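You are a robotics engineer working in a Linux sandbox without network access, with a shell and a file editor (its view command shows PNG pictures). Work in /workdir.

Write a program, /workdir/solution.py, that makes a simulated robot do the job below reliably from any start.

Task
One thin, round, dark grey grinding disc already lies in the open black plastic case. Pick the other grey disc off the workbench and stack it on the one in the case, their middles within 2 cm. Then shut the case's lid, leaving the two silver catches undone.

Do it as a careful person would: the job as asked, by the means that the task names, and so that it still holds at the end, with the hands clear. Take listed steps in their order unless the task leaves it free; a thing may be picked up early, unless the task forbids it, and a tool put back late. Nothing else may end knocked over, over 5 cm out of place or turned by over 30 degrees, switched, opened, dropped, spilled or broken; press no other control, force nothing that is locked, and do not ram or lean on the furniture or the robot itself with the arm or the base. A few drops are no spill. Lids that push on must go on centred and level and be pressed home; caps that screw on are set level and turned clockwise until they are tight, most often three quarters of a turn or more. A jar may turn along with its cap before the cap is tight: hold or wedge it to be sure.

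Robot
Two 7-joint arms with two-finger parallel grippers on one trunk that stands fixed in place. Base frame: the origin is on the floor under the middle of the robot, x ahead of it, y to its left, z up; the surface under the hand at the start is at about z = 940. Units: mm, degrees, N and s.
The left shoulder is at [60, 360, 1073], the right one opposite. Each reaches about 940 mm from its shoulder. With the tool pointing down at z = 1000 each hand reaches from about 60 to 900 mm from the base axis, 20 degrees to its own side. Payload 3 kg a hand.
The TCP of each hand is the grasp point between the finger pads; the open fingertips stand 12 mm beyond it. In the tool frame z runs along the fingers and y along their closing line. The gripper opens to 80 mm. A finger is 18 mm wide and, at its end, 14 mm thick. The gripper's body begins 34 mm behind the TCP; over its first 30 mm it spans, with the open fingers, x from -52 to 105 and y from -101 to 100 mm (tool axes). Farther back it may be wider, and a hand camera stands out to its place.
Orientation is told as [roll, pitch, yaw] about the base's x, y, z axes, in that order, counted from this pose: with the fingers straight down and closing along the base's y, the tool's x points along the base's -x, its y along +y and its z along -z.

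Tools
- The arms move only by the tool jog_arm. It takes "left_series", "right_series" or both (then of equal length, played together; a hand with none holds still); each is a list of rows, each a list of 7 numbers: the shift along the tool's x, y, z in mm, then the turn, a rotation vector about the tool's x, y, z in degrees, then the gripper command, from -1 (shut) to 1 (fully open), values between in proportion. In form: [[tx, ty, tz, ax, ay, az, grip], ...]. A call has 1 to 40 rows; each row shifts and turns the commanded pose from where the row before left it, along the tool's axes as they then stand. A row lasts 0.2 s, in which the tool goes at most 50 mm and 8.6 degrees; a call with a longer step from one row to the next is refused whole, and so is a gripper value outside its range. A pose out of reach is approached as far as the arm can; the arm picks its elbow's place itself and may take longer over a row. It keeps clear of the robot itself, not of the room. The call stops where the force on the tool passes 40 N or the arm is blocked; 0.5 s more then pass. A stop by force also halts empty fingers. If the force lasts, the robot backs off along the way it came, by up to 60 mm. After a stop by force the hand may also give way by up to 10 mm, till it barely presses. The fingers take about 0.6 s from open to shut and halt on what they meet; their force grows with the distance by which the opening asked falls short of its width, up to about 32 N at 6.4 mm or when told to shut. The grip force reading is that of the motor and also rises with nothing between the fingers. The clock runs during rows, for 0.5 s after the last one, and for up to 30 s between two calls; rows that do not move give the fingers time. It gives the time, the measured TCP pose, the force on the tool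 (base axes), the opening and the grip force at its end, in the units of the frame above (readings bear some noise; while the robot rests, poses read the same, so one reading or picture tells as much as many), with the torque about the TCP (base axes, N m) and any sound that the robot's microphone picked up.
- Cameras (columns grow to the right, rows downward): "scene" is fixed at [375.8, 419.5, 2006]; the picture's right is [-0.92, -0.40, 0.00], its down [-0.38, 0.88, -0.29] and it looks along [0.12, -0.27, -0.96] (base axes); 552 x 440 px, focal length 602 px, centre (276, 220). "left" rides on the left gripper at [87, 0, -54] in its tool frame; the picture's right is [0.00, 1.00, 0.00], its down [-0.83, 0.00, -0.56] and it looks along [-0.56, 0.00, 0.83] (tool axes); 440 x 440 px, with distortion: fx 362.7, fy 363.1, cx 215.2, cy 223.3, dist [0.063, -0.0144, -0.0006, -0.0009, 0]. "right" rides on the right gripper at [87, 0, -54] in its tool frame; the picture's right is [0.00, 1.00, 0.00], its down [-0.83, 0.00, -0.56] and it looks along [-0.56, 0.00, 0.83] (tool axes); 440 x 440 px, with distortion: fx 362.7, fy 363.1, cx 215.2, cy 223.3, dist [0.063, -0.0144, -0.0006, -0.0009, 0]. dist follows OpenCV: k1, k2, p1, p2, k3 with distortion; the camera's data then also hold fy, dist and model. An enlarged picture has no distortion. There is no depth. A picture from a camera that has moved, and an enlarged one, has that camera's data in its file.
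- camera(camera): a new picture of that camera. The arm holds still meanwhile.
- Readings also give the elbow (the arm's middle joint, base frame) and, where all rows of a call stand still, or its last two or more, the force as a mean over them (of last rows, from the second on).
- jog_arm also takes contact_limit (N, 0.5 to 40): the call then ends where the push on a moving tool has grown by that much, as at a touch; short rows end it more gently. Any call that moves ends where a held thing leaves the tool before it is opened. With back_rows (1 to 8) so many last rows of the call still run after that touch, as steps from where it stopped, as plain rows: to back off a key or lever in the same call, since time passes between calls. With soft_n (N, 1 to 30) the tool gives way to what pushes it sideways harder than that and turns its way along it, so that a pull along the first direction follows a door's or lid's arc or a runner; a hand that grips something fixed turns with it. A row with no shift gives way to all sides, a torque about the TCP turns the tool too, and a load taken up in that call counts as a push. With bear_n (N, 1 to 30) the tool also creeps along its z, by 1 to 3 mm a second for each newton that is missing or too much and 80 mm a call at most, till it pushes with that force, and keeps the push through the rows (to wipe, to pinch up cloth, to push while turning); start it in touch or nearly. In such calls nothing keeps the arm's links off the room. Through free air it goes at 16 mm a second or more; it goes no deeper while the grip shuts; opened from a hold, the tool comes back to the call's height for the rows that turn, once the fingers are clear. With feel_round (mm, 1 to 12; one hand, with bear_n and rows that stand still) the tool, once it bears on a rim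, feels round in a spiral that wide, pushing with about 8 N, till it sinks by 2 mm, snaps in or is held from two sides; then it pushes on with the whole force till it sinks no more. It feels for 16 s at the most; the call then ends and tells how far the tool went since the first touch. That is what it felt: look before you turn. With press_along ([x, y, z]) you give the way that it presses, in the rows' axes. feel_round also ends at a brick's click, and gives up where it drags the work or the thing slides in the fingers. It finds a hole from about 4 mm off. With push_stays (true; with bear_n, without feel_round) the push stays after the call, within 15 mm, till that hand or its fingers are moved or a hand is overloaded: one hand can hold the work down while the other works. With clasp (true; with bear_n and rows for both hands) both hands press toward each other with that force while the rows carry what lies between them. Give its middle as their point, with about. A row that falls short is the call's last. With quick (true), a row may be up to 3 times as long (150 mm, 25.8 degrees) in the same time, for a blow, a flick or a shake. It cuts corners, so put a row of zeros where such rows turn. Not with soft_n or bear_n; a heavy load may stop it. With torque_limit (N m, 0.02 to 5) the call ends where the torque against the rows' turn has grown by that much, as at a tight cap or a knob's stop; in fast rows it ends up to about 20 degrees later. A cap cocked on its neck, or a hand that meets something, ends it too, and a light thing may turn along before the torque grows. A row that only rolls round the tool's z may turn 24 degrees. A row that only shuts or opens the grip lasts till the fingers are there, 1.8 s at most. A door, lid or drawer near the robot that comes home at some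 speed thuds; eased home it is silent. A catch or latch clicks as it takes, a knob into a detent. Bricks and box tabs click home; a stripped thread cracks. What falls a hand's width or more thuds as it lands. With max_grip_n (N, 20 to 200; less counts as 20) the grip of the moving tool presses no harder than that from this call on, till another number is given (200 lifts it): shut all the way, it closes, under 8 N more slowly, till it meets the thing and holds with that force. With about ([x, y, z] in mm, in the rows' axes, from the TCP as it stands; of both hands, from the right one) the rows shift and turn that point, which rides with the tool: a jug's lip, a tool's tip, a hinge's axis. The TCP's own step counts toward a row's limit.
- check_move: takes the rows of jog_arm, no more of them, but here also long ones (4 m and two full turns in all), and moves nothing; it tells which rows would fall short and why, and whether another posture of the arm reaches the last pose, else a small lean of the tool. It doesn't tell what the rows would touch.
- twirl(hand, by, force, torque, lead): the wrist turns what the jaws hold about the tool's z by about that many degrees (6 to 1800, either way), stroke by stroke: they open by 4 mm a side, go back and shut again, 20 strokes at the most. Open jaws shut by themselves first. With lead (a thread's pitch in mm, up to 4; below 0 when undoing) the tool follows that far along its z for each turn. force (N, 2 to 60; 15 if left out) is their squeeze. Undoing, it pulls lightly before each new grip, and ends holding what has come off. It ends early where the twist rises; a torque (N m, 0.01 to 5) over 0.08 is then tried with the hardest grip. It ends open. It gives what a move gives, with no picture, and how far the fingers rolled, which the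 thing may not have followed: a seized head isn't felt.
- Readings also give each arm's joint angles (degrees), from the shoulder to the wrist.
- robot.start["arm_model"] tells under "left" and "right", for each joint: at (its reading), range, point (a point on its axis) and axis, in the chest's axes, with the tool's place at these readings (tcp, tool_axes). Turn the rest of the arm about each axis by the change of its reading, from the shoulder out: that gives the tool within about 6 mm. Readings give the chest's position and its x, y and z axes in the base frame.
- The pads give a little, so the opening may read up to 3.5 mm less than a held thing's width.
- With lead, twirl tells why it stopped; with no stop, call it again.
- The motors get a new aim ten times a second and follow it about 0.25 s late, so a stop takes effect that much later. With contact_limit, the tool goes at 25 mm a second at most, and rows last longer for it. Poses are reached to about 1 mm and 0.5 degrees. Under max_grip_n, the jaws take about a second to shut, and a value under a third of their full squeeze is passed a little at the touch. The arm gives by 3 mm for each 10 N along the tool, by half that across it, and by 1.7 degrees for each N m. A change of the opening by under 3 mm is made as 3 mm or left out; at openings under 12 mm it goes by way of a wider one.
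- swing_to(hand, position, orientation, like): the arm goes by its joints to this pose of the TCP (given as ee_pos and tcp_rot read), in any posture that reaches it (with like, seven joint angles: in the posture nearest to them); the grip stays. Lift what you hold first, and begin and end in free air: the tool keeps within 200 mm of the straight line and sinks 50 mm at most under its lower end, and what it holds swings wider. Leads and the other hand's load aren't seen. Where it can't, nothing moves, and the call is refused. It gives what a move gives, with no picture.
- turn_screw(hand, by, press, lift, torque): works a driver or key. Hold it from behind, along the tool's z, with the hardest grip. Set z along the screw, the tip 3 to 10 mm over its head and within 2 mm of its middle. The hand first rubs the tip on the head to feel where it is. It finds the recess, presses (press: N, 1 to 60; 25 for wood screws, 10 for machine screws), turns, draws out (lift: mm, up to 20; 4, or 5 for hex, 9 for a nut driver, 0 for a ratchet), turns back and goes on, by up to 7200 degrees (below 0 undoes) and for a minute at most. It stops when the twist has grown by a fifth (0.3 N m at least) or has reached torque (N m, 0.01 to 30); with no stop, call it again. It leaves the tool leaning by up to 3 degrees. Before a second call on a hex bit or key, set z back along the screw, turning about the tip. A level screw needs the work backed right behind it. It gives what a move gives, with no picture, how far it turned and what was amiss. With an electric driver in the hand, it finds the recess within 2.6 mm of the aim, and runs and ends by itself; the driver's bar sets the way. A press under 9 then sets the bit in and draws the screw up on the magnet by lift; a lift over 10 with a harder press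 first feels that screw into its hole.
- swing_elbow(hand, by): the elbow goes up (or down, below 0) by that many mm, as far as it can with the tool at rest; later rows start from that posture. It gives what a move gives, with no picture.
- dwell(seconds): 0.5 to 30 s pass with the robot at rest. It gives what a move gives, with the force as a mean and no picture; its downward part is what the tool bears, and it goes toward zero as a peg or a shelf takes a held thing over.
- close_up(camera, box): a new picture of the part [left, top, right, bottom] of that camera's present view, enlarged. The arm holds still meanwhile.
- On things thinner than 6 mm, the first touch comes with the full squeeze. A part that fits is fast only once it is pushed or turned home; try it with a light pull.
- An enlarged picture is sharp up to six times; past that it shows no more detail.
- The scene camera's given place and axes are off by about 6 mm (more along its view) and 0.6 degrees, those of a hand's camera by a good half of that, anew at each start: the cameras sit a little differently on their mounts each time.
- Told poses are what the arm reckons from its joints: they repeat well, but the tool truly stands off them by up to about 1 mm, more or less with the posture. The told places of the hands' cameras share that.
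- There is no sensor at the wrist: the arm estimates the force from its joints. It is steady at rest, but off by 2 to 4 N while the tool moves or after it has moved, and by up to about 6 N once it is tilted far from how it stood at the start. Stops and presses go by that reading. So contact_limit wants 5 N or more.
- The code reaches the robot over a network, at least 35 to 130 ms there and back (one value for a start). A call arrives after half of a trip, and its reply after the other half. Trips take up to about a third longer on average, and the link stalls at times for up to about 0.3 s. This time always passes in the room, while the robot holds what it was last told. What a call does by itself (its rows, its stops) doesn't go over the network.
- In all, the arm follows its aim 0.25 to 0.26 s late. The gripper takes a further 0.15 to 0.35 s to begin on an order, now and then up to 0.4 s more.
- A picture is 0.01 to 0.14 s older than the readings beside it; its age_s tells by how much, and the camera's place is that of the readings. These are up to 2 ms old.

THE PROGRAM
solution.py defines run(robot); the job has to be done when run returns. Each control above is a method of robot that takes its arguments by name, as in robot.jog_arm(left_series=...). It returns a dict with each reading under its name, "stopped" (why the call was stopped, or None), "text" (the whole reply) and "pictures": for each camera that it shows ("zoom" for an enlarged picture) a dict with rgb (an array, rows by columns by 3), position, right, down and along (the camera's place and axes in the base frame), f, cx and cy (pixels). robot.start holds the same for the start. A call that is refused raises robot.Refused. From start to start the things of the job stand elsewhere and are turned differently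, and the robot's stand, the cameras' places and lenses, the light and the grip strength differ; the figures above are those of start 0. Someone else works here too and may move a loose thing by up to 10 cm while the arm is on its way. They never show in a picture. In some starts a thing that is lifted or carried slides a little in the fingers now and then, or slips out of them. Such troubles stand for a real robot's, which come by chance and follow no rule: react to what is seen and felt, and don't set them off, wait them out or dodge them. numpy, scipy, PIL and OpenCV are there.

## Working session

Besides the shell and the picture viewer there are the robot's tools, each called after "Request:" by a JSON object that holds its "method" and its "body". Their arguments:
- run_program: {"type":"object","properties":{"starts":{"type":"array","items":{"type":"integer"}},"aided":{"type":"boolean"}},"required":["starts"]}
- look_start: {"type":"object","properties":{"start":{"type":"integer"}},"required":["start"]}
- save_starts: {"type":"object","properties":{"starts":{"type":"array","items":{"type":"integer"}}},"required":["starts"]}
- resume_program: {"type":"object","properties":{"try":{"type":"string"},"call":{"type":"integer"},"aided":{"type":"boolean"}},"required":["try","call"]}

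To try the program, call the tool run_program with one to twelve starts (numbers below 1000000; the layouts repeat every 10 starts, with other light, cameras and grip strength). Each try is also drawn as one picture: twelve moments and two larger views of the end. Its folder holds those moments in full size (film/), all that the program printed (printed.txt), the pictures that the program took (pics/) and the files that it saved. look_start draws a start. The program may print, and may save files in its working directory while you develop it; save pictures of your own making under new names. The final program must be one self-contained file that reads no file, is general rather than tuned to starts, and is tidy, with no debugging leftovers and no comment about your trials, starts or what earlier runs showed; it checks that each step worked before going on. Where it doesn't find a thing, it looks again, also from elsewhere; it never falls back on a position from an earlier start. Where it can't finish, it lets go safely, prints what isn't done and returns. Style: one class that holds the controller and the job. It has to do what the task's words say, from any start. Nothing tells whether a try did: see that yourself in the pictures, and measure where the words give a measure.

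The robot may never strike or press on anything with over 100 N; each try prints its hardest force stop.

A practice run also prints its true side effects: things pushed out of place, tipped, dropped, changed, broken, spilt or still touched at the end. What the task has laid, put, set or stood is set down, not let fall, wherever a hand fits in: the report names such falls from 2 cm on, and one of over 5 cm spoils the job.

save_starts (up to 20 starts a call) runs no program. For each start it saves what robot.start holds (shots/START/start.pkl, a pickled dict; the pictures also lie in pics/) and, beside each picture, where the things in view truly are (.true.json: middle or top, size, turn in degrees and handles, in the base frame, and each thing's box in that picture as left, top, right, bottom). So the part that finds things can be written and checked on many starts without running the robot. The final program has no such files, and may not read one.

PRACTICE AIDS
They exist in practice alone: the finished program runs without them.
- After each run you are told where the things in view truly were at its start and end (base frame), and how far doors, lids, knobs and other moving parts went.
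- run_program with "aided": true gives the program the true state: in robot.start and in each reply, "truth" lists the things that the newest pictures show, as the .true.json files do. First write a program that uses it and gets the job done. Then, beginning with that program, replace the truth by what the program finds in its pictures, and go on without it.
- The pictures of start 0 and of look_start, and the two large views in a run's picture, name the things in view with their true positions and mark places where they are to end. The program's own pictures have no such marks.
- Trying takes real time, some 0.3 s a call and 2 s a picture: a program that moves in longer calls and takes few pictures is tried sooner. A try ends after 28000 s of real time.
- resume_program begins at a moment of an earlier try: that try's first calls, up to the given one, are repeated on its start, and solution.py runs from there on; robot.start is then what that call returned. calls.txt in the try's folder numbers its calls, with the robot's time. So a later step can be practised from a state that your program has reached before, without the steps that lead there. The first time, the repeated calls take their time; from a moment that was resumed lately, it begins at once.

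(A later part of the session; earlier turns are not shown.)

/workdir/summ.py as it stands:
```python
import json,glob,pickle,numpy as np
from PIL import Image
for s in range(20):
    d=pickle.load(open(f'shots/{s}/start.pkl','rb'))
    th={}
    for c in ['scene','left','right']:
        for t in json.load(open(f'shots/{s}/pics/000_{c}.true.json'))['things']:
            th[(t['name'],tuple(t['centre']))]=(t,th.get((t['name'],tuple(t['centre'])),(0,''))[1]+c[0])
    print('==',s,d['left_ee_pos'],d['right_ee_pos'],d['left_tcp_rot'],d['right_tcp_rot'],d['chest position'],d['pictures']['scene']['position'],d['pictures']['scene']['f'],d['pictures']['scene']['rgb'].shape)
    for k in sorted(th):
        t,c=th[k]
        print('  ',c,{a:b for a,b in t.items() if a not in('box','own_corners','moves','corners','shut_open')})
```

View /workdir/m_a.png

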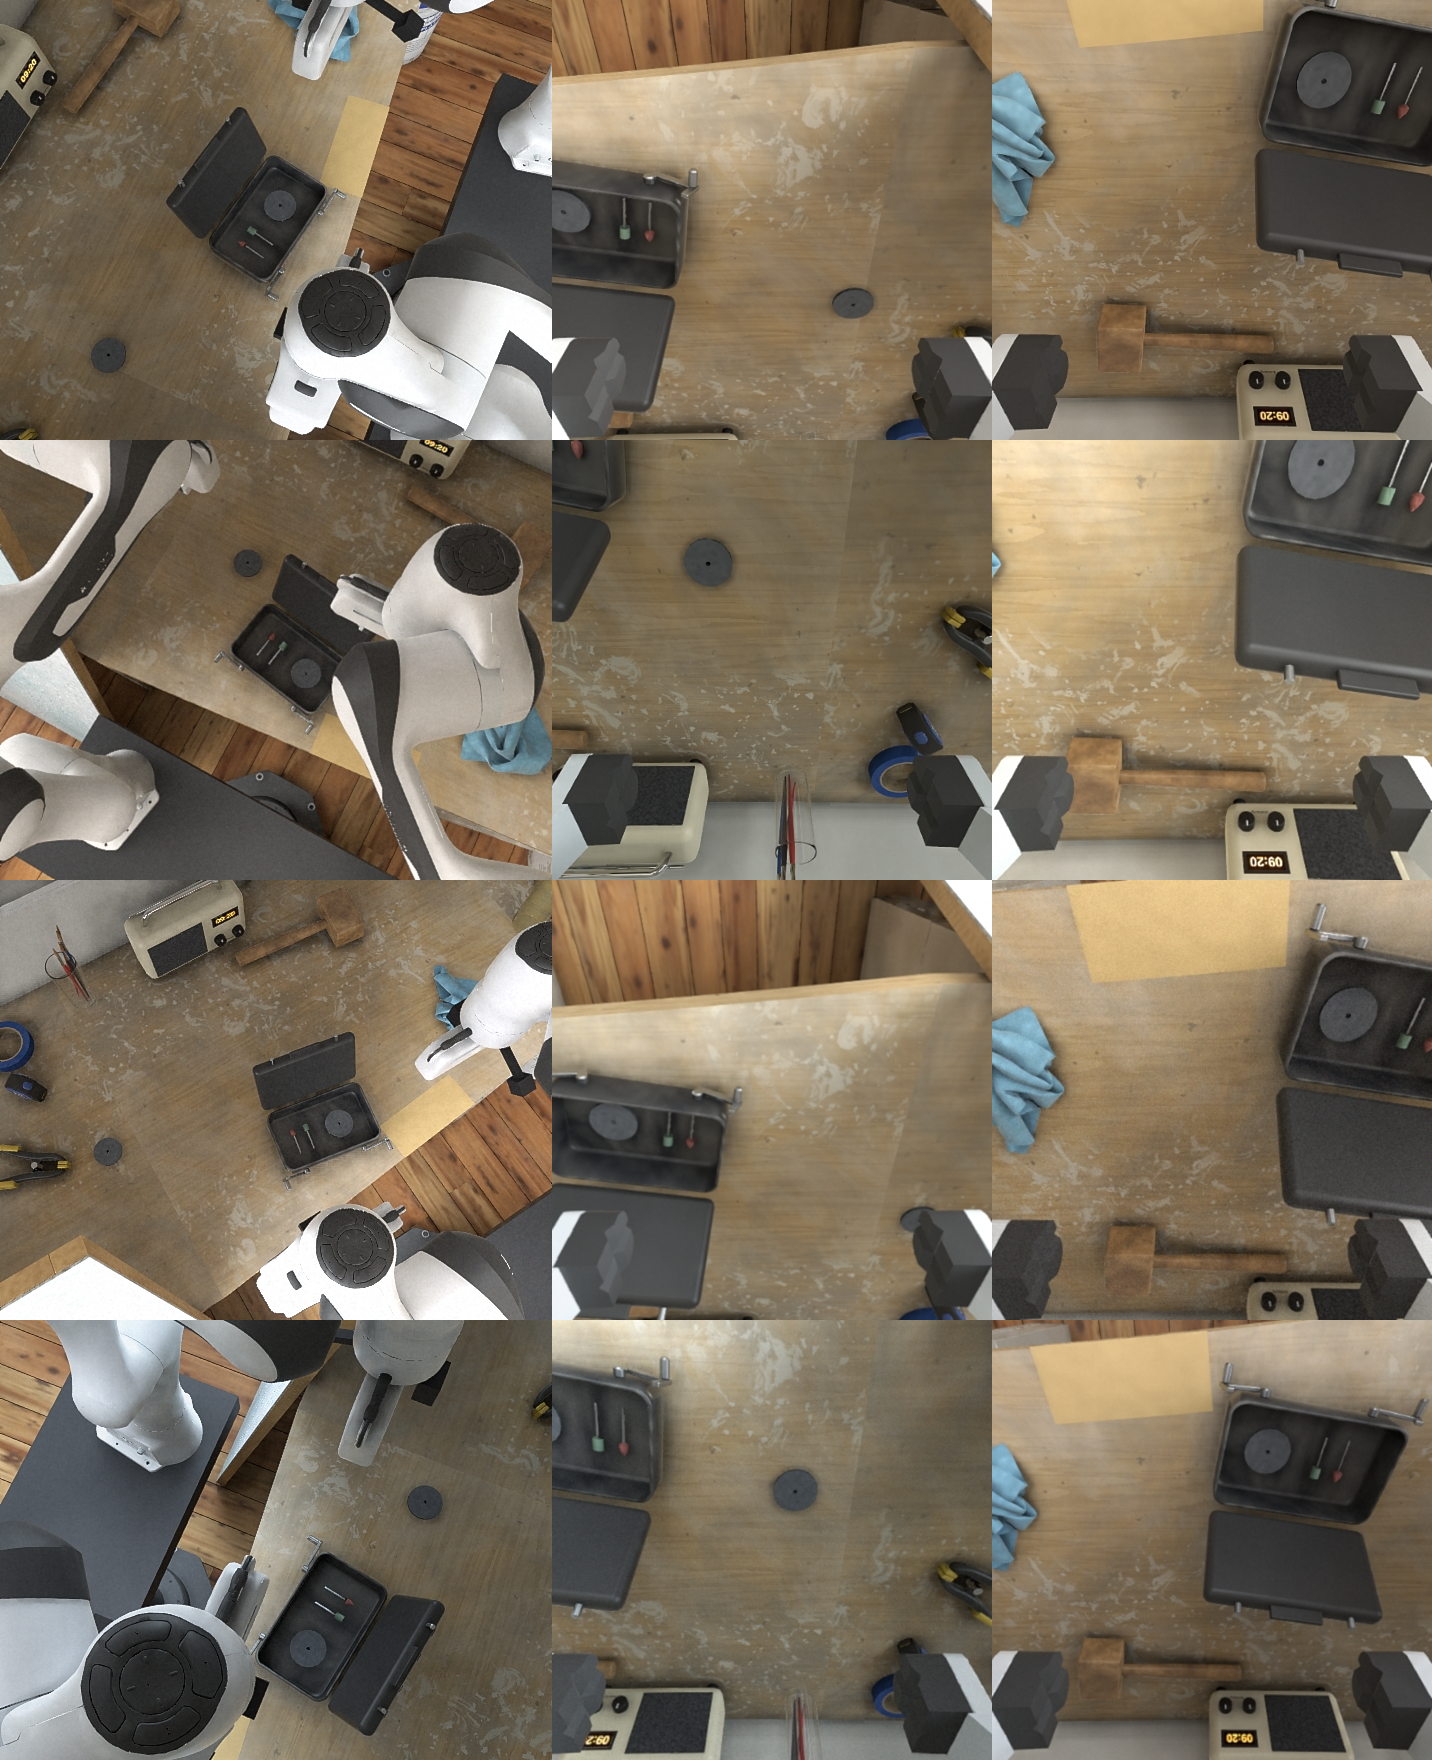

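View /workdir/m_b.png

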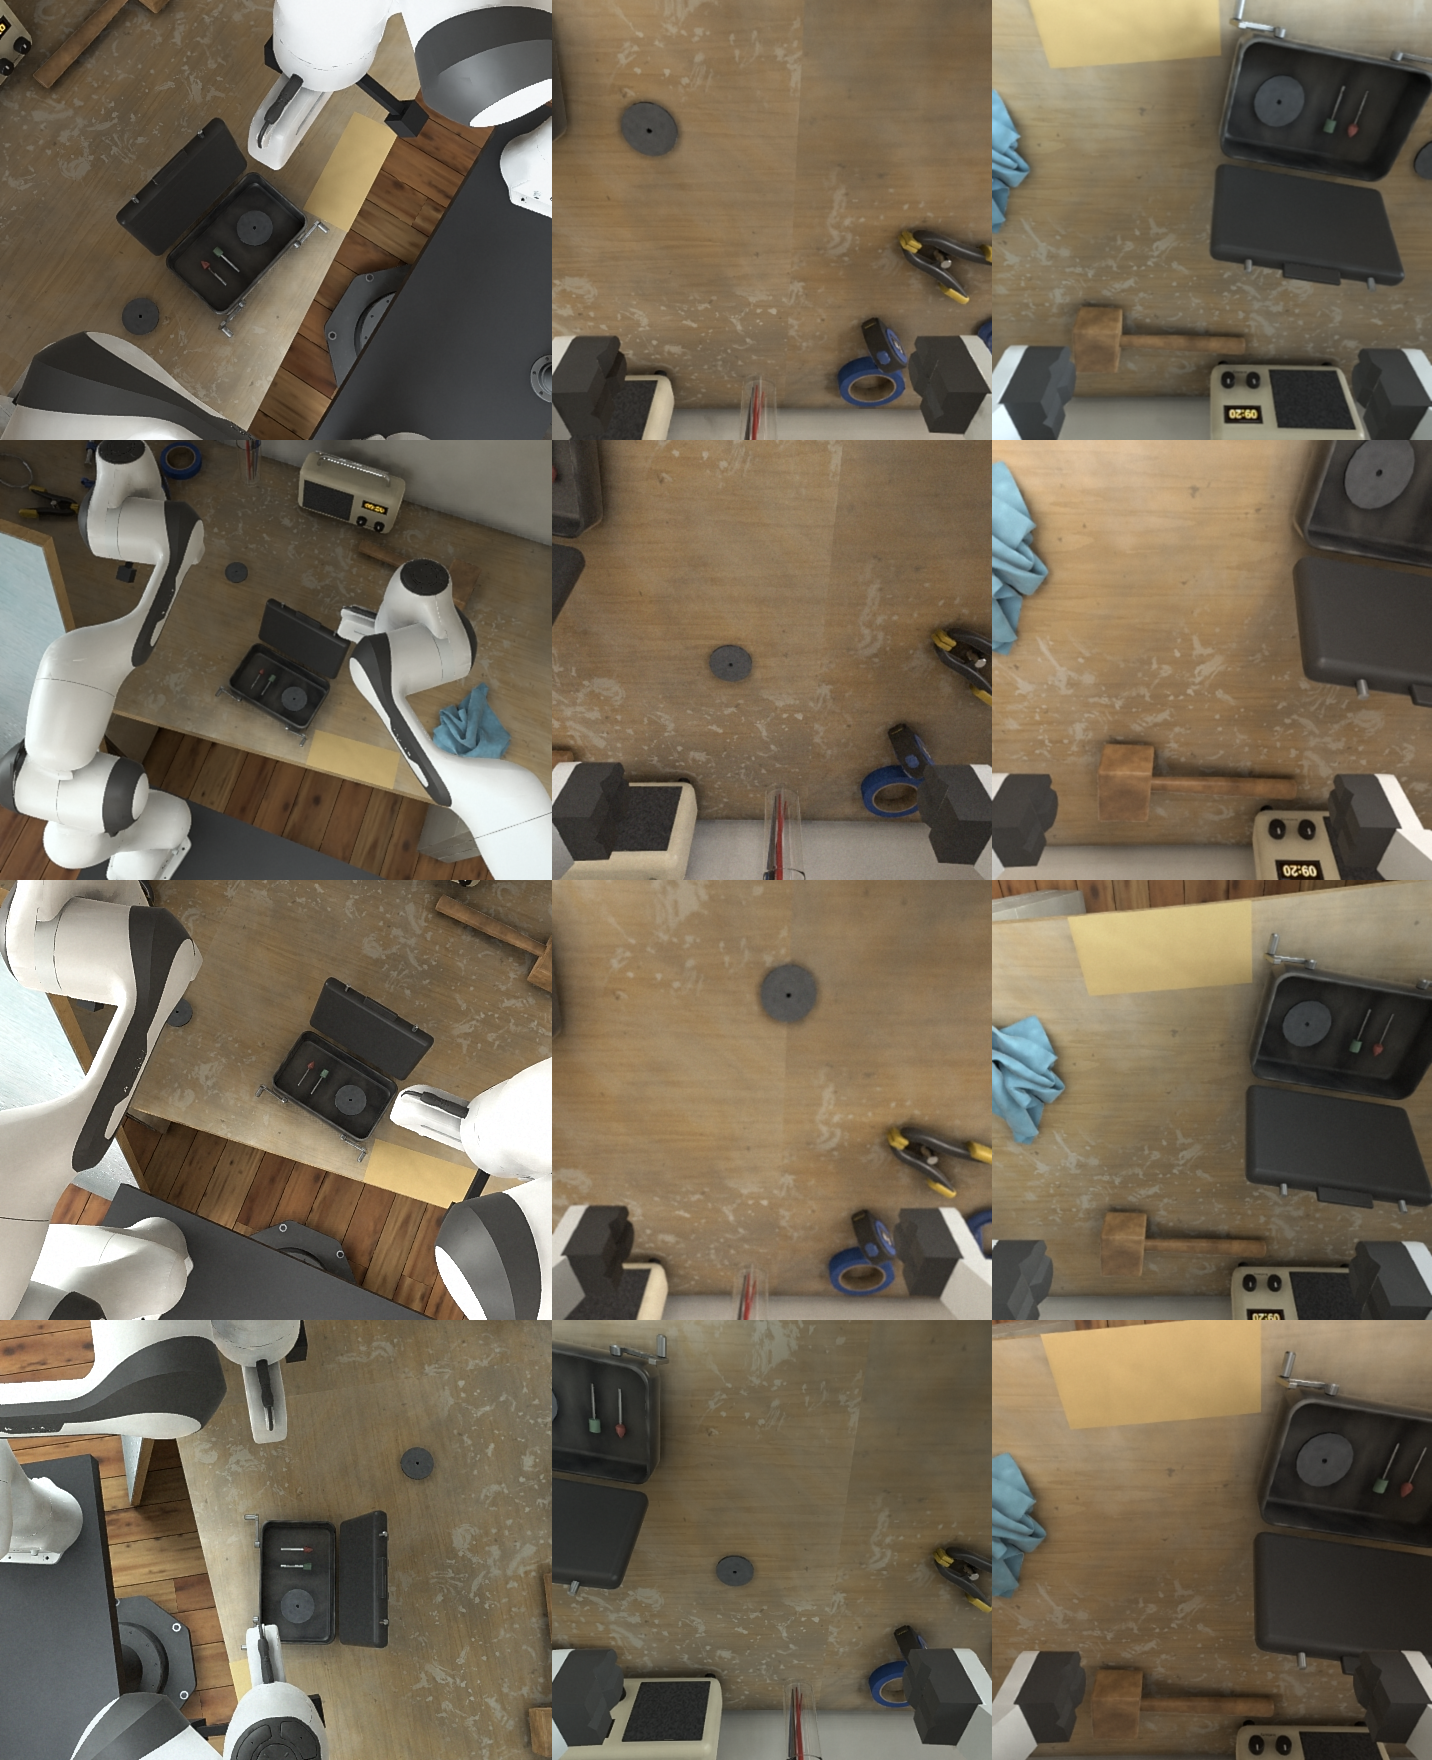

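View /workdir/m_c.png

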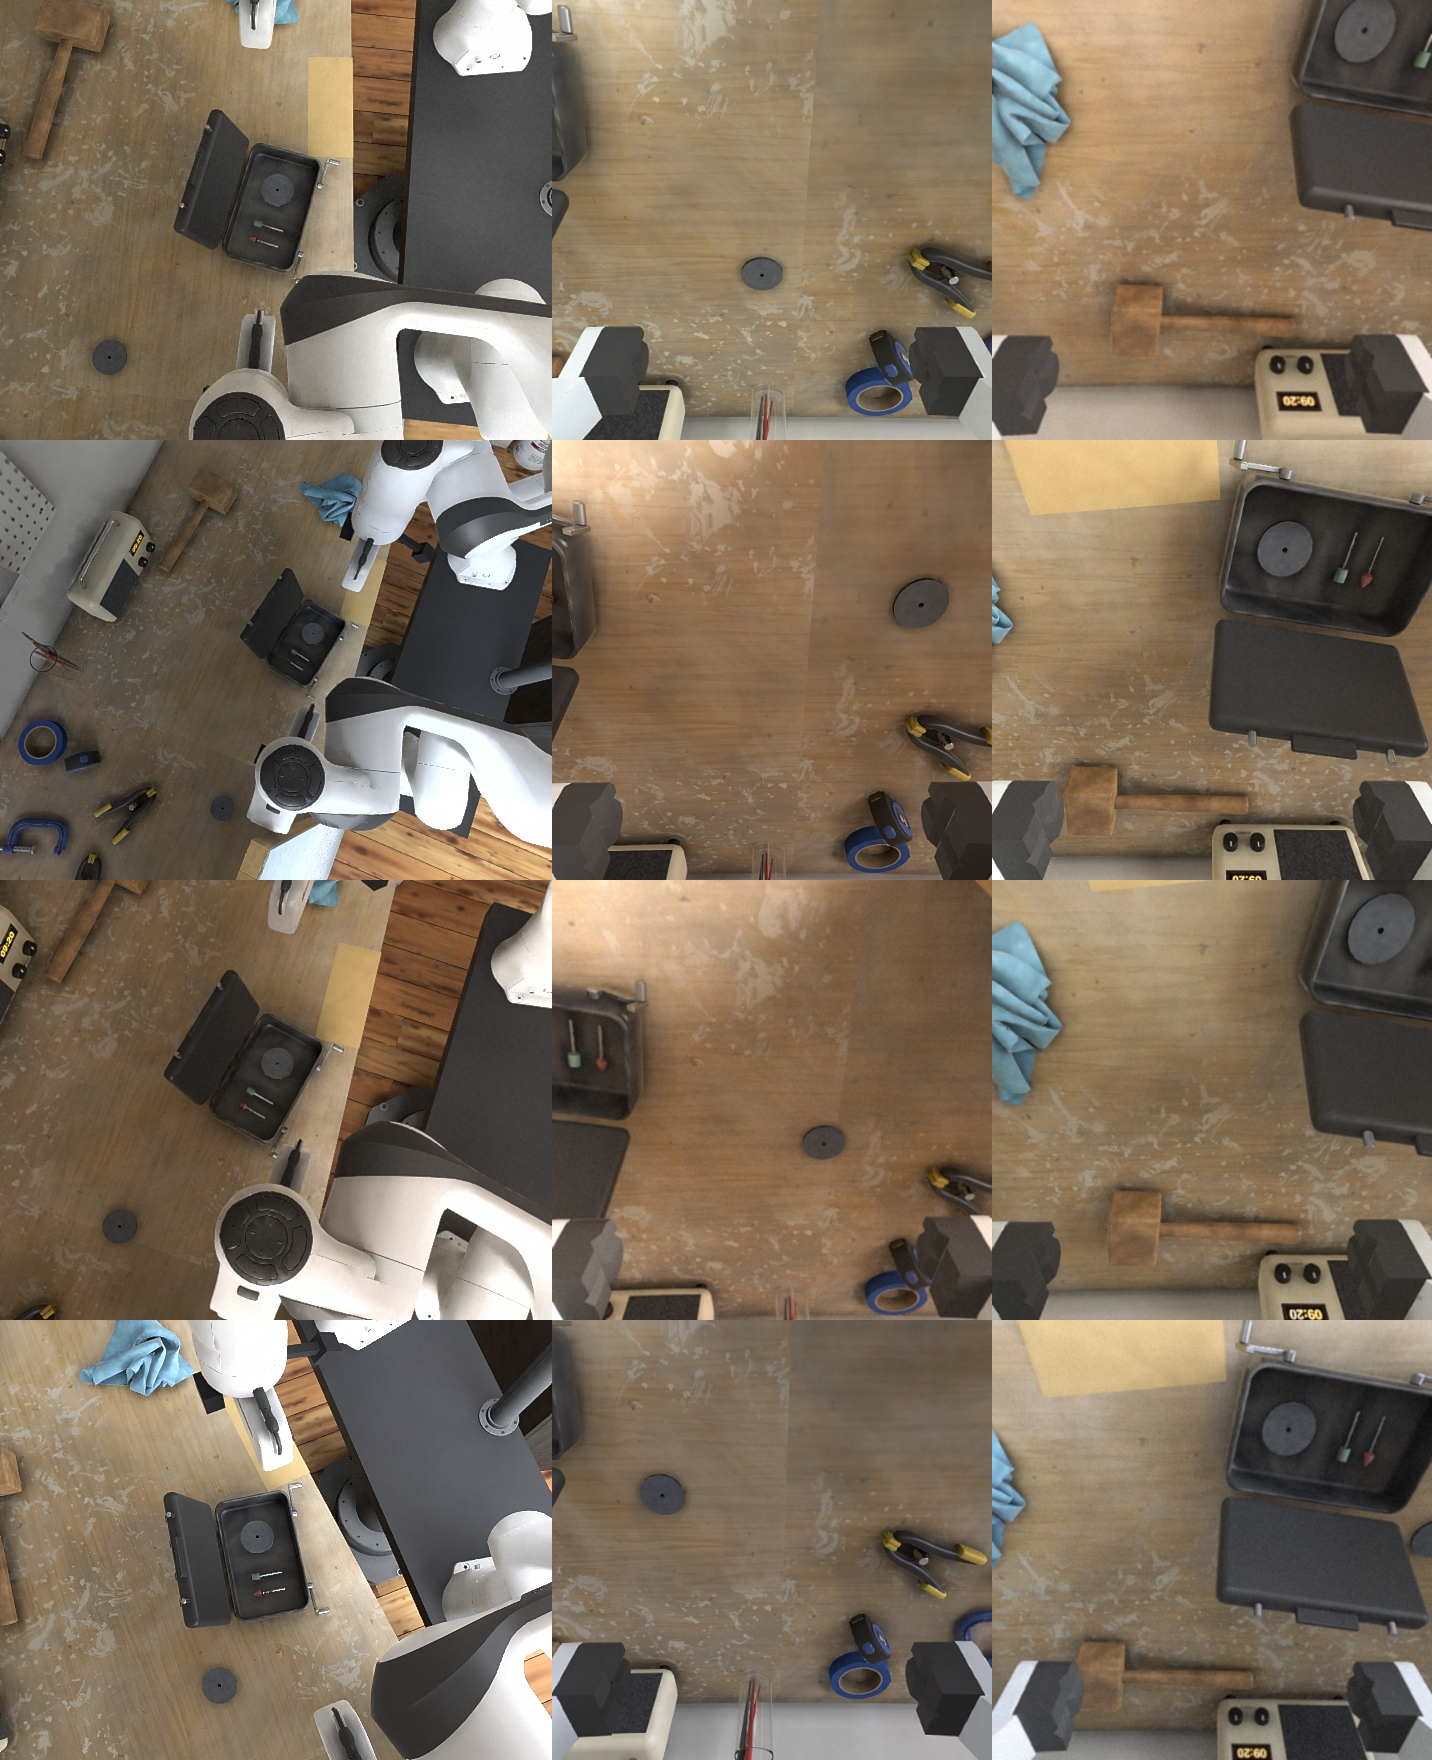

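```bash
cd /workdir; python3 - <<'E'
import pickle,numpy as np
from PIL import Image
ims=[pickle.load(open(f'shots/{s}/start.pkl','rb'))['pictures']['scene']['rgb'] for s in [12,13,14,15,16,17,18,19,5]]
Image.fromarray(np.vstack([np.hstack(ims[i:i+3]) for i in (0,3,6)])).save('m_d.png')
E
python3 summ.py | grep -E "==|disc|'bit case'," | cut -c1-170 | tail -24
```

```text
== 14 [485.6, 406.1, 1311.9] [410.4, 2.3, 1310.2] [0.0, 0.0, 0.0] [0.0, 0.0, 0.0] [-0.2, 0.0, 1073.0] [ 272.9  150.8 2277. ] 604.4 (440, 552, 3)
   slr {'name': 'bit case', 'centre': [450.0, 135.0, 967.0], 'size': [210.0, 130.0, 55.0], 'yaw': -100.0, 'tilt': 0, 'foot_top_z': [940.0, 995.0]}
   slr {'name': 'grinding disc', 'centre': [445.0, 95.0, 946.0], 'size': [60.0, 60.0, 5.0], 'yaw': 180.0, 'tilt': 0, 'foot_top_z': [944.0, 949.0]}
   slr {'name': 'grinding disc', 'centre': [521.0, 316.0, 942.0], 'size': [60.0, 60.0, 5.0], 'yaw': 79.0, 'tilt': 0, 'foot_top_z': [940.0, 945.0]}
== 15 [405.9, 422.6, 1342.3] [484.9, -14.0, 1270.9] [0.0, 0.0, 0.1] [0.0, 0.0, 0.0] [0.0, 0.1, 1072.9] [ 414.5   53.6 2024.3] 604.4 (440, 552, 3)
   slr {'name': 'bit case', 'centre': [450.0, 185.0, 967.0], 'size': [210.0, 130.0, 55.0], 'yaw': -100.0, 'tilt': 0, 'foot_top_z': [940.0, 995.0]}
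   slr {'name': 'grinding disc', 'centre': [445.0, 145.0, 946.0], 'size': [60.0, 60.0, 5.0], 'yaw': 180.0, 'tilt': 0, 'foot_top_z': [944.0, 949.0]}
   slr {'name': 'grinding disc', 'centre': [713.0, 404.0, 942.0], 'size': [60.0, 60.0, 5.0], 'yaw': 140.0, 'tilt': 0, 'foot_top_z': [940.0, 945.0]}
== 16 [327.5, 358.1, 1259.2] [484.6, 19.0, 1305.8] [0.0, -0.1, -0.1] [0.0, 0.0, 0.0] [-0.0, -0.2, 1073.0] [ 307.1  271.5 1966. ] 604.4 (440, 552, 3)
   slr {'name': 'bit case', 'centre': [500.0, 135.0, 967.0], 'size': [210.0, 130.0, 55.0], 'yaw': -100.0, 'tilt': 0, 'foot_top_z': [940.0, 995.0]}
   slr {'name': 'grinding disc', 'centre': [495.0, 95.0, 946.0], 'size': [60.0, 60.0, 5.0], 'yaw': 180.0, 'tilt': 0, 'foot_top_z': [944.0, 949.0]}
   slr {'name': 'grinding disc', 'centre': [528.0, 480.0, 942.0], 'size': [60.0, 60.0, 5.0], 'yaw': -103.0, 'tilt': 0, 'foot_top_z': [940.0, 945.0]}
== 17 [497.7, 379.9, 1282.9] [558.5, -35.2, 1267.7] [0.0, -0.1, -0.1] [0.0, 0.0, 0.0] [0.0, 0.1, 1072.9] [ 485.   278.9 2011.3] 574.4 (440, 552, 3)
   slr {'name': 'bit case', 'centre': [550.0, 135.0, 967.0], 'size': [210.0, 130.0, 55.0], 'yaw': -100.0, 'tilt': 0, 'foot_top_z': [940.0, 995.0]}
   slr {'name': 'grinding disc', 'centre': [545.0, 95.0, 946.0], 'size': [60.0, 60.0, 5.0], 'yaw': 180.0, 'tilt': 0, 'foot_top_z': [944.0, 949.0]}
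   slr {'name': 'grinding disc', 'centre': [803.0, 317.0, 942.0], 'size': [60.0, 60.0, 5.0], 'yaw': 131.0, 'tilt': 0, 'foot_top_z': [940.0, 945.0]}
== 18 [408.7, 348.6, 1302.8] [408.6, -43.3, 1362.2] [0.0, 0.0, 0.0] [0.0, 0.1, 0.0] [0.0, -0.1, 1073.2] [ 174.4   98.7 1998.6] 466.4 (440, 552, 3)
   slr {'name': 'bit case', 'centre': [450.0, 135.0, 967.0], 'size': [210.0, 130.0, 55.0], 'yaw': -100.0, 'tilt': 0, 'foot_top_z': [940.0, 995.0]}
   slr {'name': 'grinding disc', 'centre': [445.0, 95.0, 946.0], 'size': [60.0, 60.0, 5.0], 'yaw': 180.0, 'tilt': 0, 'foot_top_z': [944.0, 949.0]}
   slr {'name': 'grinding disc', 'centre': [705.0, 423.0, 942.0], 'size': [60.0, 60.0, 5.0], 'yaw': -5.0, 'tilt': 0, 'foot_top_z': [940.0, 945.0]}
== 19 [437.0, 517.7, 1274.1] [404.7, 67.0, 1281.8] [0.0, 0.0, -0.1] [0.1, 0.0, 0.1] [-0.1, 0.1, 1073.2] [ 543.9  466.4 2001.3] 390.7 (440, 552, 3)
   slr {'name': 'bit case', 'centre': [450.0, 185.0, 967.0], 'size': [210.0, 130.0, 55.0], 'yaw': -100.0, 'tilt': 0, 'foot_top_z': [940.0, 995.0]}
   slr {'name': 'grinding disc', 'centre': [445.0, 145.0, 946.0], 'size': [60.0, 60.0, 5.0], 'yaw': 180.0, 'tilt': 0, 'foot_top_z': [944.0, 949.0]}
   slr {'name': 'grinding disc', 'centre': [489.0, 652.0, 942.0], 'size': [60.0, 60.0, 5.0], 'yaw': -89.0, 'tilt': 0, 'foot_top_z': [940.0, 945.0]}
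```

View /workdir/m_d.png

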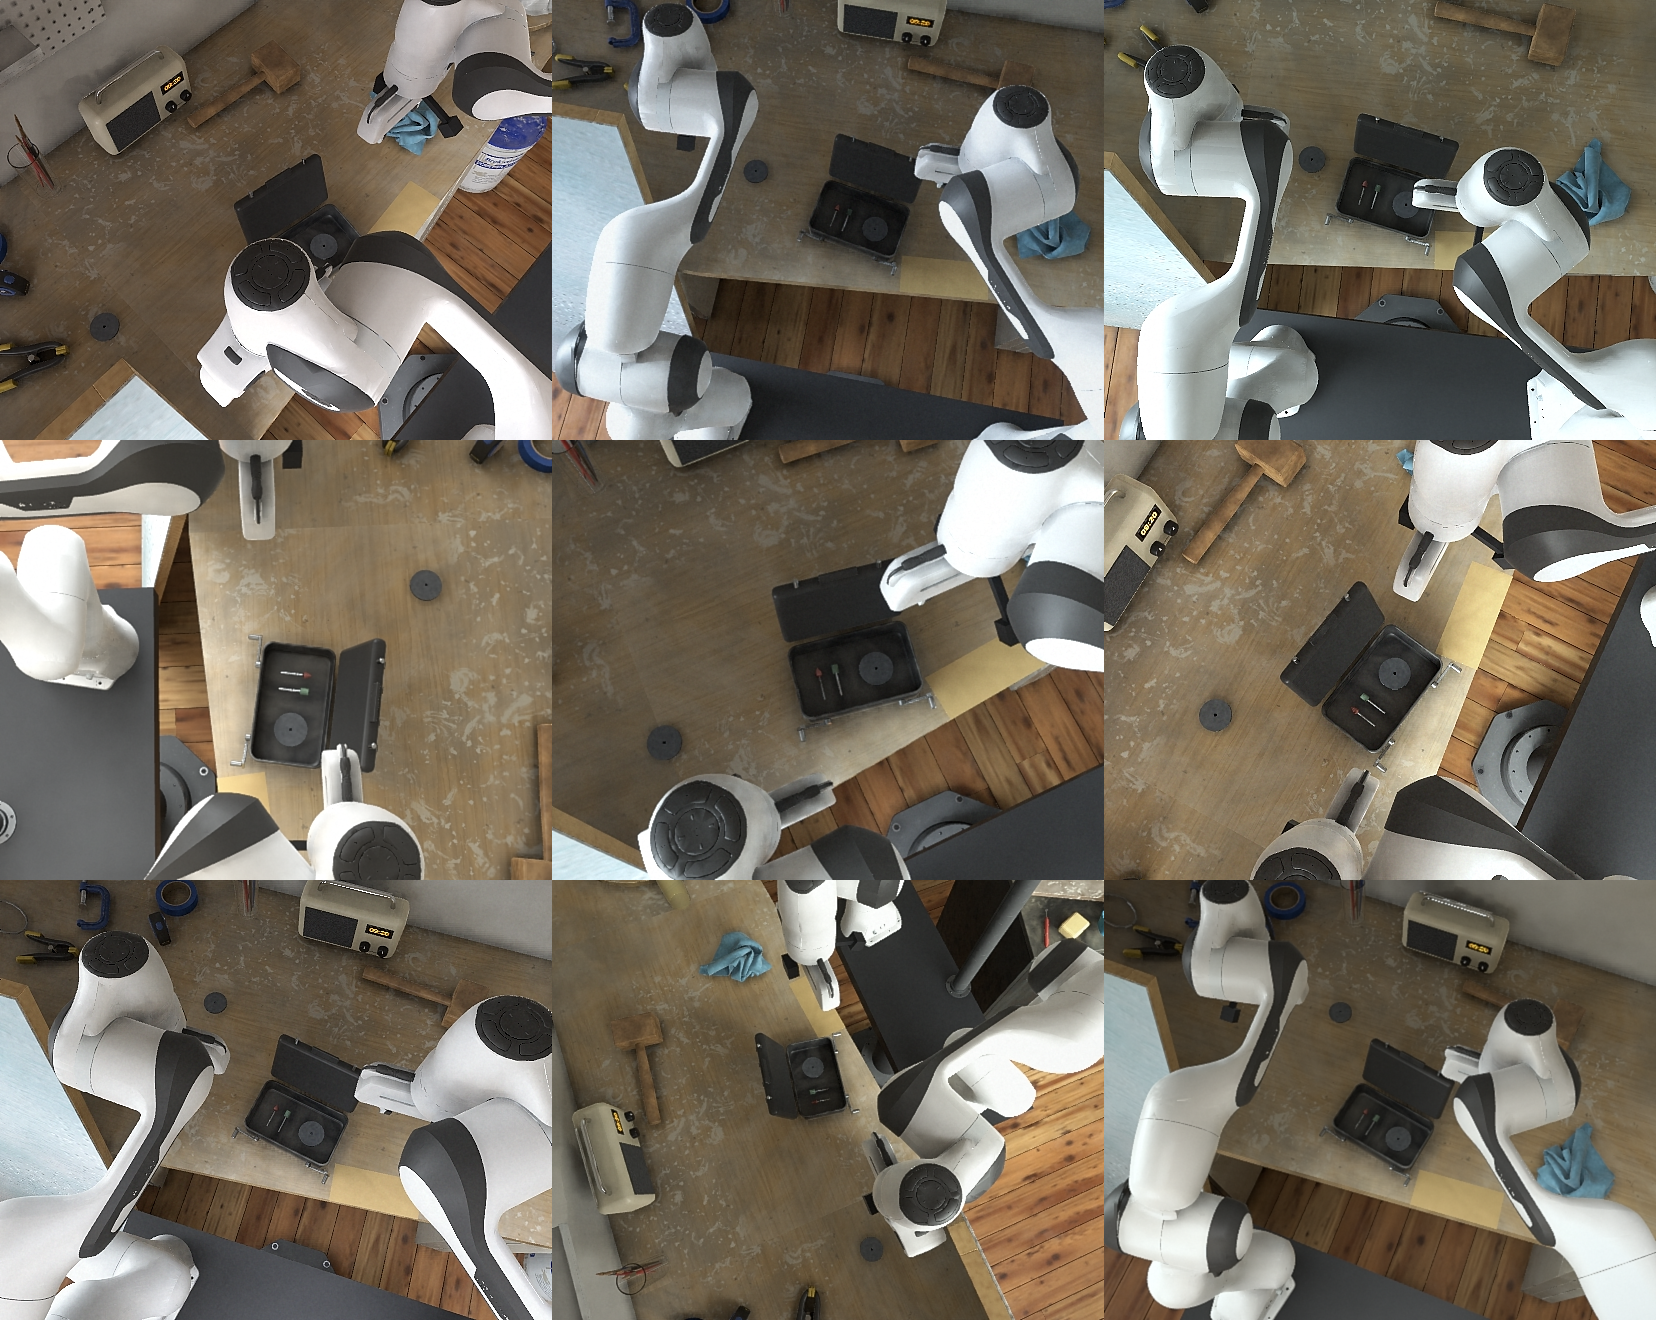

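```bash
cd /workdir; python3 - <<'E'
import pickle,numpy as np,json
def case(s):
    for t in json.load(open(f'shots/{s}/pics/000_scene.true.json'))['things']:
        if t['name']=='bit case': return np.array(t['centre'])*[1,1,0]-[500,135,0]
def tri(obs):
    A=np.zeros((3,3));b=np.zeros(3);rs=[]
    for s,c,u,v in obs:
        p=pickle.load(open(f'shots/{s}/start.pkl','rb'))['pictures'][c]
        d=p['along']+p['right']*(u-p['cx'])/p['f']+p['down']*(v-p['cy'])/p['f'];d/=np.linalg.norm(d)
        o=p['position']-case(s);M=np.eye(3)-np.outer(d,d);A+=M;b+=M@o;rs.append((M,o))
    x=np.linalg.solve(A,b);print(x.round(),[round(np.linalg.norm(M@(x-o))) for M,o in rs])
tri([(2,'scene',82,357),(12,'scene',121,362),(13,'scene',70,113),(18,'scene',27,105),(5,'scene',45,95)])
tri([(13,'scene',132,272),(18,'scene',114,285),(14,'scene',112,262),(7,'scene',179,132),(3,'scene',254,111)])
E
```

```text
[ 458.  536. 1436.] [4, 0, 4, 7, 10]
[302. 459. 967.] [45, 35, 47, 69, 62]
```

```bash
mkdir -p /workdir/dev; cd /workdir; cat > dev/base.py <<'E'
import numpy as np, pickle
from scipy.spatial.transform import Rotation as Rot
DOWN = np.diag([-1.0, 1.0, -1.0])
def orient(roll=0, pitch=0, yaw=0):
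    return Rot.from_euler('xyz', [roll, pitch, yaw], degrees=True).as_matrix() @ DOWN
class B:
    def __init__(s, robot):
        s.r = robot; s.now = dict(robot.start); s.grip = {'left': 1.0, 'right': 1.0}; s.n = 0
        s.truth = robot.start.get('truth')
    def take(s, rep):
        s.now.update(rep)
        return rep
    def pose(s, h):
        return np.array(s.now[h + '_ee_pos'], float), orient(*s.now[h + '_tcp_rot'])
    def rows(s, h, ways, step=40, turn=7):
        p, R = s.pose(h); out = []
        for q, Q in ways:
            q = np.array(q, float); rv = Rot.from_matrix(R.T @ Q).as_rotvec()
            n = int(max(1, np.ceil(np.linalg.norm(q - p) / step), np.ceil(np.degrees(np.linalg.norm(rv)) / turn)))
            d = (q - p) / n; dR = Rot.from_rotvec(rv / n).as_matrix()
            for i in range(n):
                out.append([*map(float, R.T @ d), *map(float, np.degrees(rv / n)), s.grip[h]]); R = R @ dR
            p = q
        return out
    def go(s, h, ways, step=40, turn=7, **kw):
        rows = s.rows(h, ways, step, turn)
        for i in range(0, len(rows), 40):
            rep = s.take(s.r.jog_arm(**{h + '_series': rows[i:i + 40]}, **kw))
            if rep['stopped']: break
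        s.say(h, rep)
        return rep
    def say(s, h, rep):
        print(h, 't', rep['clock'], rep[h + '_ee_pos'], rep[h + '_tcp_rot'], 'F', rep[h + '_ft_force'], 'T', rep[h+'_wrist_torque'], 'w', rep[h + '_gripper_width'], rep[h + '_gripper_force'], 'q', rep[h + '_joint angles'], 'el', rep[h+'_elbow'], 'stop', rep['stopped'], [l for l in rep['text'].split('\n') if 'sound' in l.lower() or 'hear' in l.lower()])
    def width(s, h, w, n=4, **kw):
        s.grip[h] = w / 40 - 1
        rep = s.take(s.r.jog_arm(**{h + '_series': [[0, 0, 0, 0, 0, 0, s.grip[h]]] * n}, **kw)); s.say(h, rep); return rep
    def look(s, h, eye, at, up=(0, 0, 1), flip=False):
        """Put the hand's camera at eye, looking at a point."""
        a = np.array(at, float) - eye; a /= np.linalg.norm(a)
        r = np.cross(a, up); r /= np.linalg.norm(r)
        if flip: r = -r
        d = np.cross(a, r)
        C = np.array([[0, 1, 0], [-0.8273, 0, -0.5618], [-0.5618, 0, 0.8273]]).T
        R = Rot.from_matrix(np.column_stack([r, d, a]) @ C.T).as_matrix()
        return np.array(eye) - R @ [87, 0, -54], R
    def thing(s, name):
        return [t for t in s.truth if t['name'] == name]
E
cat > dev/e1.py <<'E'
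def run(robot):
    b = B(robot)
    print(robot.start['truth'] if 'truth' in robot.start else None)
    print([m for m in dir(robot) if not m.startswith('_')])
    c = np.array(b.thing('bit case')[0]['centre']) * [1, 1, 0]
    p, R = b.pose('left')
    rep = b.go('left', [([p[0], 380, 1280], R)])
    print(rep['text']); print(rep.keys(), list(rep['pictures']))
    rep = robot.check_move(left_series=[[-600, 0, 0, 0, 0, 0, 1]]); print(rep)
    rep = robot.check_move(left_series=[[-10, 0, 0, 0, 0, 0, 1]]); print(rep)
    b.go('right', [(c + [0, -150, 1250], orient(0, 0, 0))])
    b.go('right', [(c + [0, -150, 1250], orient(40, 0, 0) )])
    robot.camera(camera='right')
    b.go('right', [(c + [-20, -200, 1200], orient(0, 0, 90) )])
    robot.camera(camera='right')
    b.go('right', [(c + [-20, -200, 1200], orient(45, 0, 0) @ DOWN.T @ orient(0, 0, 90) )])
    robot.camera(camera='right')
    robot.camera(camera='scene')
    b.go('right', [(c + [60, -220, 1020], orient(45, 0, 0) @ DOWN.T @ orient(0, 0, 90) )])
    rep = robot.camera(camera='right')
    print(rep['text'])
    rep = robot.close_up(camera='right', box=[110, 110, 330, 330]); print(rep['text'], {k: (v if k != 'rgb' else v.shape) for k, v in rep['pictures']['zoom'].items()})
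E
cat dev/base.py dev/e1.py > solution.py
```

```text
(no output)
```

Request:
{"method": "run_program", "body": {"starts": [9], "aided": true}}

```text
start 9: the program ran to its end; ended at 12 s after 14 calls; force stops 0; side effects: none; picture: runs/002_start9/film.png
truly, at the start (base frame, mm): grinding disc middle [489.0, 652.0, 942.0], turned -89.0 degrees; grinding disc middle [445.0, 145.0, 946.0], turned 180.0 degrees; bit case lid middle [550.0, 167.0, 1054.0], turned to 110.0 degrees (shut 0.0, open 110.0); right catch of the bit case middle [358.0, 98.0, 970.0], turned to 70.0 degrees (shut 0.0, open 70.0); left catch of the bit case middle [394.0, 298.0, 970.0], turned to 70.0 degrees (shut 0.0, open 70.0); bit case middle [450.0, 185.0, 967.0], turned -100.0 degrees; brown paper middle [362.0, -30.0, 941.0], its own corners [[396.0, 73.0, 940.0], [311.0, 66.0, 940.0], [328.0, -133.0, 940.0], [413.0, -126.0, 940.0]], 100% lying open; grinding point middle [454.0, 215.0, 951.0], turned -10.0 degrees; grinding point middle [459.0, 244.0, 951.0], turned -10.0 degrees
truly, at the end (base frame, mm): grinding disc middle [489.0, 652.0, 942.0], turned -89.0 degrees; grinding disc middle [445.0, 145.0, 946.0], turned 180.0 degrees; bit case lid middle [550.0, 167.0, 1054.0], turned to 110.0 degrees (shut 0.0, open 110.0); brown paper middle [362.0, -30.0, 941.0], its own corners [[396.0, 73.0, 940.0], [311.0, 66.0, 940.0], [328.0, -133.0, 940.0], [413.0, -126.0, 940.0]], 100% lying open; right catch of the bit case middle [358.0, 98.0, 970.0], turned to 70.0 degrees (shut 0.0, open 70.0); rag middle [521.0, -247.0, 954.0], its own corners [[530.0, -226.0, 941.0], [438.0, -197.0, 941.0], [527.0, -355.0, 941.0], [650.0, -260.0, 941.0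]], 27% lying open; bit case middle [450.0, 185.0, 967.0], turned -100.0 degrees; grinding point middle [454.0, 215.0, 951.0], turned -10.0 degrees; grinding point middle [459.0, 244.0, 951.0], turned -10.0 degrees; left catch of the bit case middle [394.0, 298.0, 970.0], turned to 70.0 degrees (shut 0.0, open 70.0); wooden mallet middle [880.0, -20.0, 970.0], turned -98.0 degrees
truly, parts that move: bit case lid turns from 0 (shut) to 110 (open) degrees: 110 at the start, 110 to 110 on the way, 110 at the end; right catch of the bit case turns from 0 (shut) to 70 (open) degrees: 70 at the start, 70 to 70 on the way, 70 at the end; left catch of the bit case turns from 0 (shut) to 70 (open) degrees: 70 at the start, 70 to 70 on the way, 70 at the end
hut_open': [0.0, 110.0]}, {'name': 'left catch of the bit case', 'centre': [394.0, 298.0, 970.0], 'handles': [[386.0, 310.0, 973.0]], 'moves': 'turns', 'axis': [-0.98, 0.17, 0.0], 'pivot': [393.0, 261.0, 966.0], 'now': 70.0, 'shut_open': [0.0, 70.0]}, {'name': 'right catch of the bit case', 'centre': [358.0, 98.0, 970.0], 'handles': [[347.0, 89.0, 973.0]], 'moves': 'turns', 'axis': [0.98, -0.17, 0.0], 'pivot': [371.0, 133.0, 966.0], 'now': 70.0, 'shut_open': [0.0, 70.0]}, {'name': 'grinding point', 'centre': [459.0, 244.0, 951.0], 'size': [55.0, 10.0, 13.0], 'yaw': -10.0, 'tilt': 0, 'foot_top_z': [944.0, 957.0]}, {'name': 'bit case', 'centre': [450.0, 185.0, 967.0], 'size': [210.0, 130.0, 55.0], 'yaw': -100.0, 'tilt': 0, 'foot_top_z': [940.0, 995.0]}, {'name': 'brown paper', 'centre': [362.0, -30.0, 941.0], 'corners': [[328.0, -133.0, 940.0], [413.0, -126.0, 940.0], [396.0, 73.0, 940.0], [311.0, 66.0, 940.0]], 'top_z': 941.0, 'own_corners': [[396.0, 73.0, 940.0], [311.0, 66.0, 940.0], [328.0, -133.0, 940.0], [413.0, -126.0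, 940.0]], 'lies_open': 1.0}, {'name': 'grinding point', 'centre': [454.0, 215.0, 951.0], 'size': [55.0, 10.0, 13.0], 'yaw': -10.0, 'tilt': 0, 'foot_top_z': [944.0, 957.0]}], 'pictures': {}}
right t 2.4 [449.9, 34.9, 1249.3] [0.1, 0.1, 0.0] F [-0.3, 0.0, 0.7] T [-0.15, 0.17, 0.18] w 80.0 0.1 q [129.5, 18.8, -97.3, 92.0, 18.8, 90.5, 31.9] el [64.1, -236.9, 1375.0] stop None []
right t 4.2 [450.1, 34.9, 1251.0] [40.1, -0.1, 0.2] F [-1.0, 1.8, -1.9] T [-0.18, -0.1, -0.1] w 80.0 0.1 q [145.0, 32.6, -124.7, 115.9, 66.4, 77.6, 6.4] el [-8.1, -229.1, 1364.1] stop None []
right t 7.7 [429.6, -14.0, 1199.7] [-0.2, 0.2, 90.2] F [-0.2, 0.8, 0.1] T [-0.2, 0.0, 0.09] w 80.0 0.0 q [145.7, 28.6, -117.0, 109.9, 25.1, 84.5, -67.1] el [4.0, -233.1, 1367.7] stop None []
right t 9.8 [430.4, -15.2, 1200.1] [0.1, -45.0, 89.4] F [-0.2, 1.3, 0.3] T [-0.36, -0.18, -0.21] w 80.0 0.0 q [144.5, 43.0, -129.4, 130.7, 77.6, 83.1, -95.0] el [-47.1, -204.9, 1339.9] stop None []
right t 11.8 [509.9, -35.1, 1020.9] [0.3, -45.2, 90.2] F [0.5, 0.4, 0.5] T [-0.06, -0.07, -0.19] w 80.0 0.1 q [115.1, 22.6, -92.9, 131.6, 81.3, 63.0, -115.9] el [84.9, -218.0, 1366.0] stop None []
taken
2.01 times; it has an f, cx and cy of its own {'position': array([ 510.2, -132.7,  995.9]), 'right': array([-1.    , -0.0063,  0.0042]), 'down': array([0.003 , 0.1863, 0.9825]), 'along': array([-0.0069,  0.9825, -0.1863]), 'f': 729.5, 'cx': 210.3, 'cy': 226.3, 'age_s': 0.035, 'rgb': (440, 440, 3)}
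```

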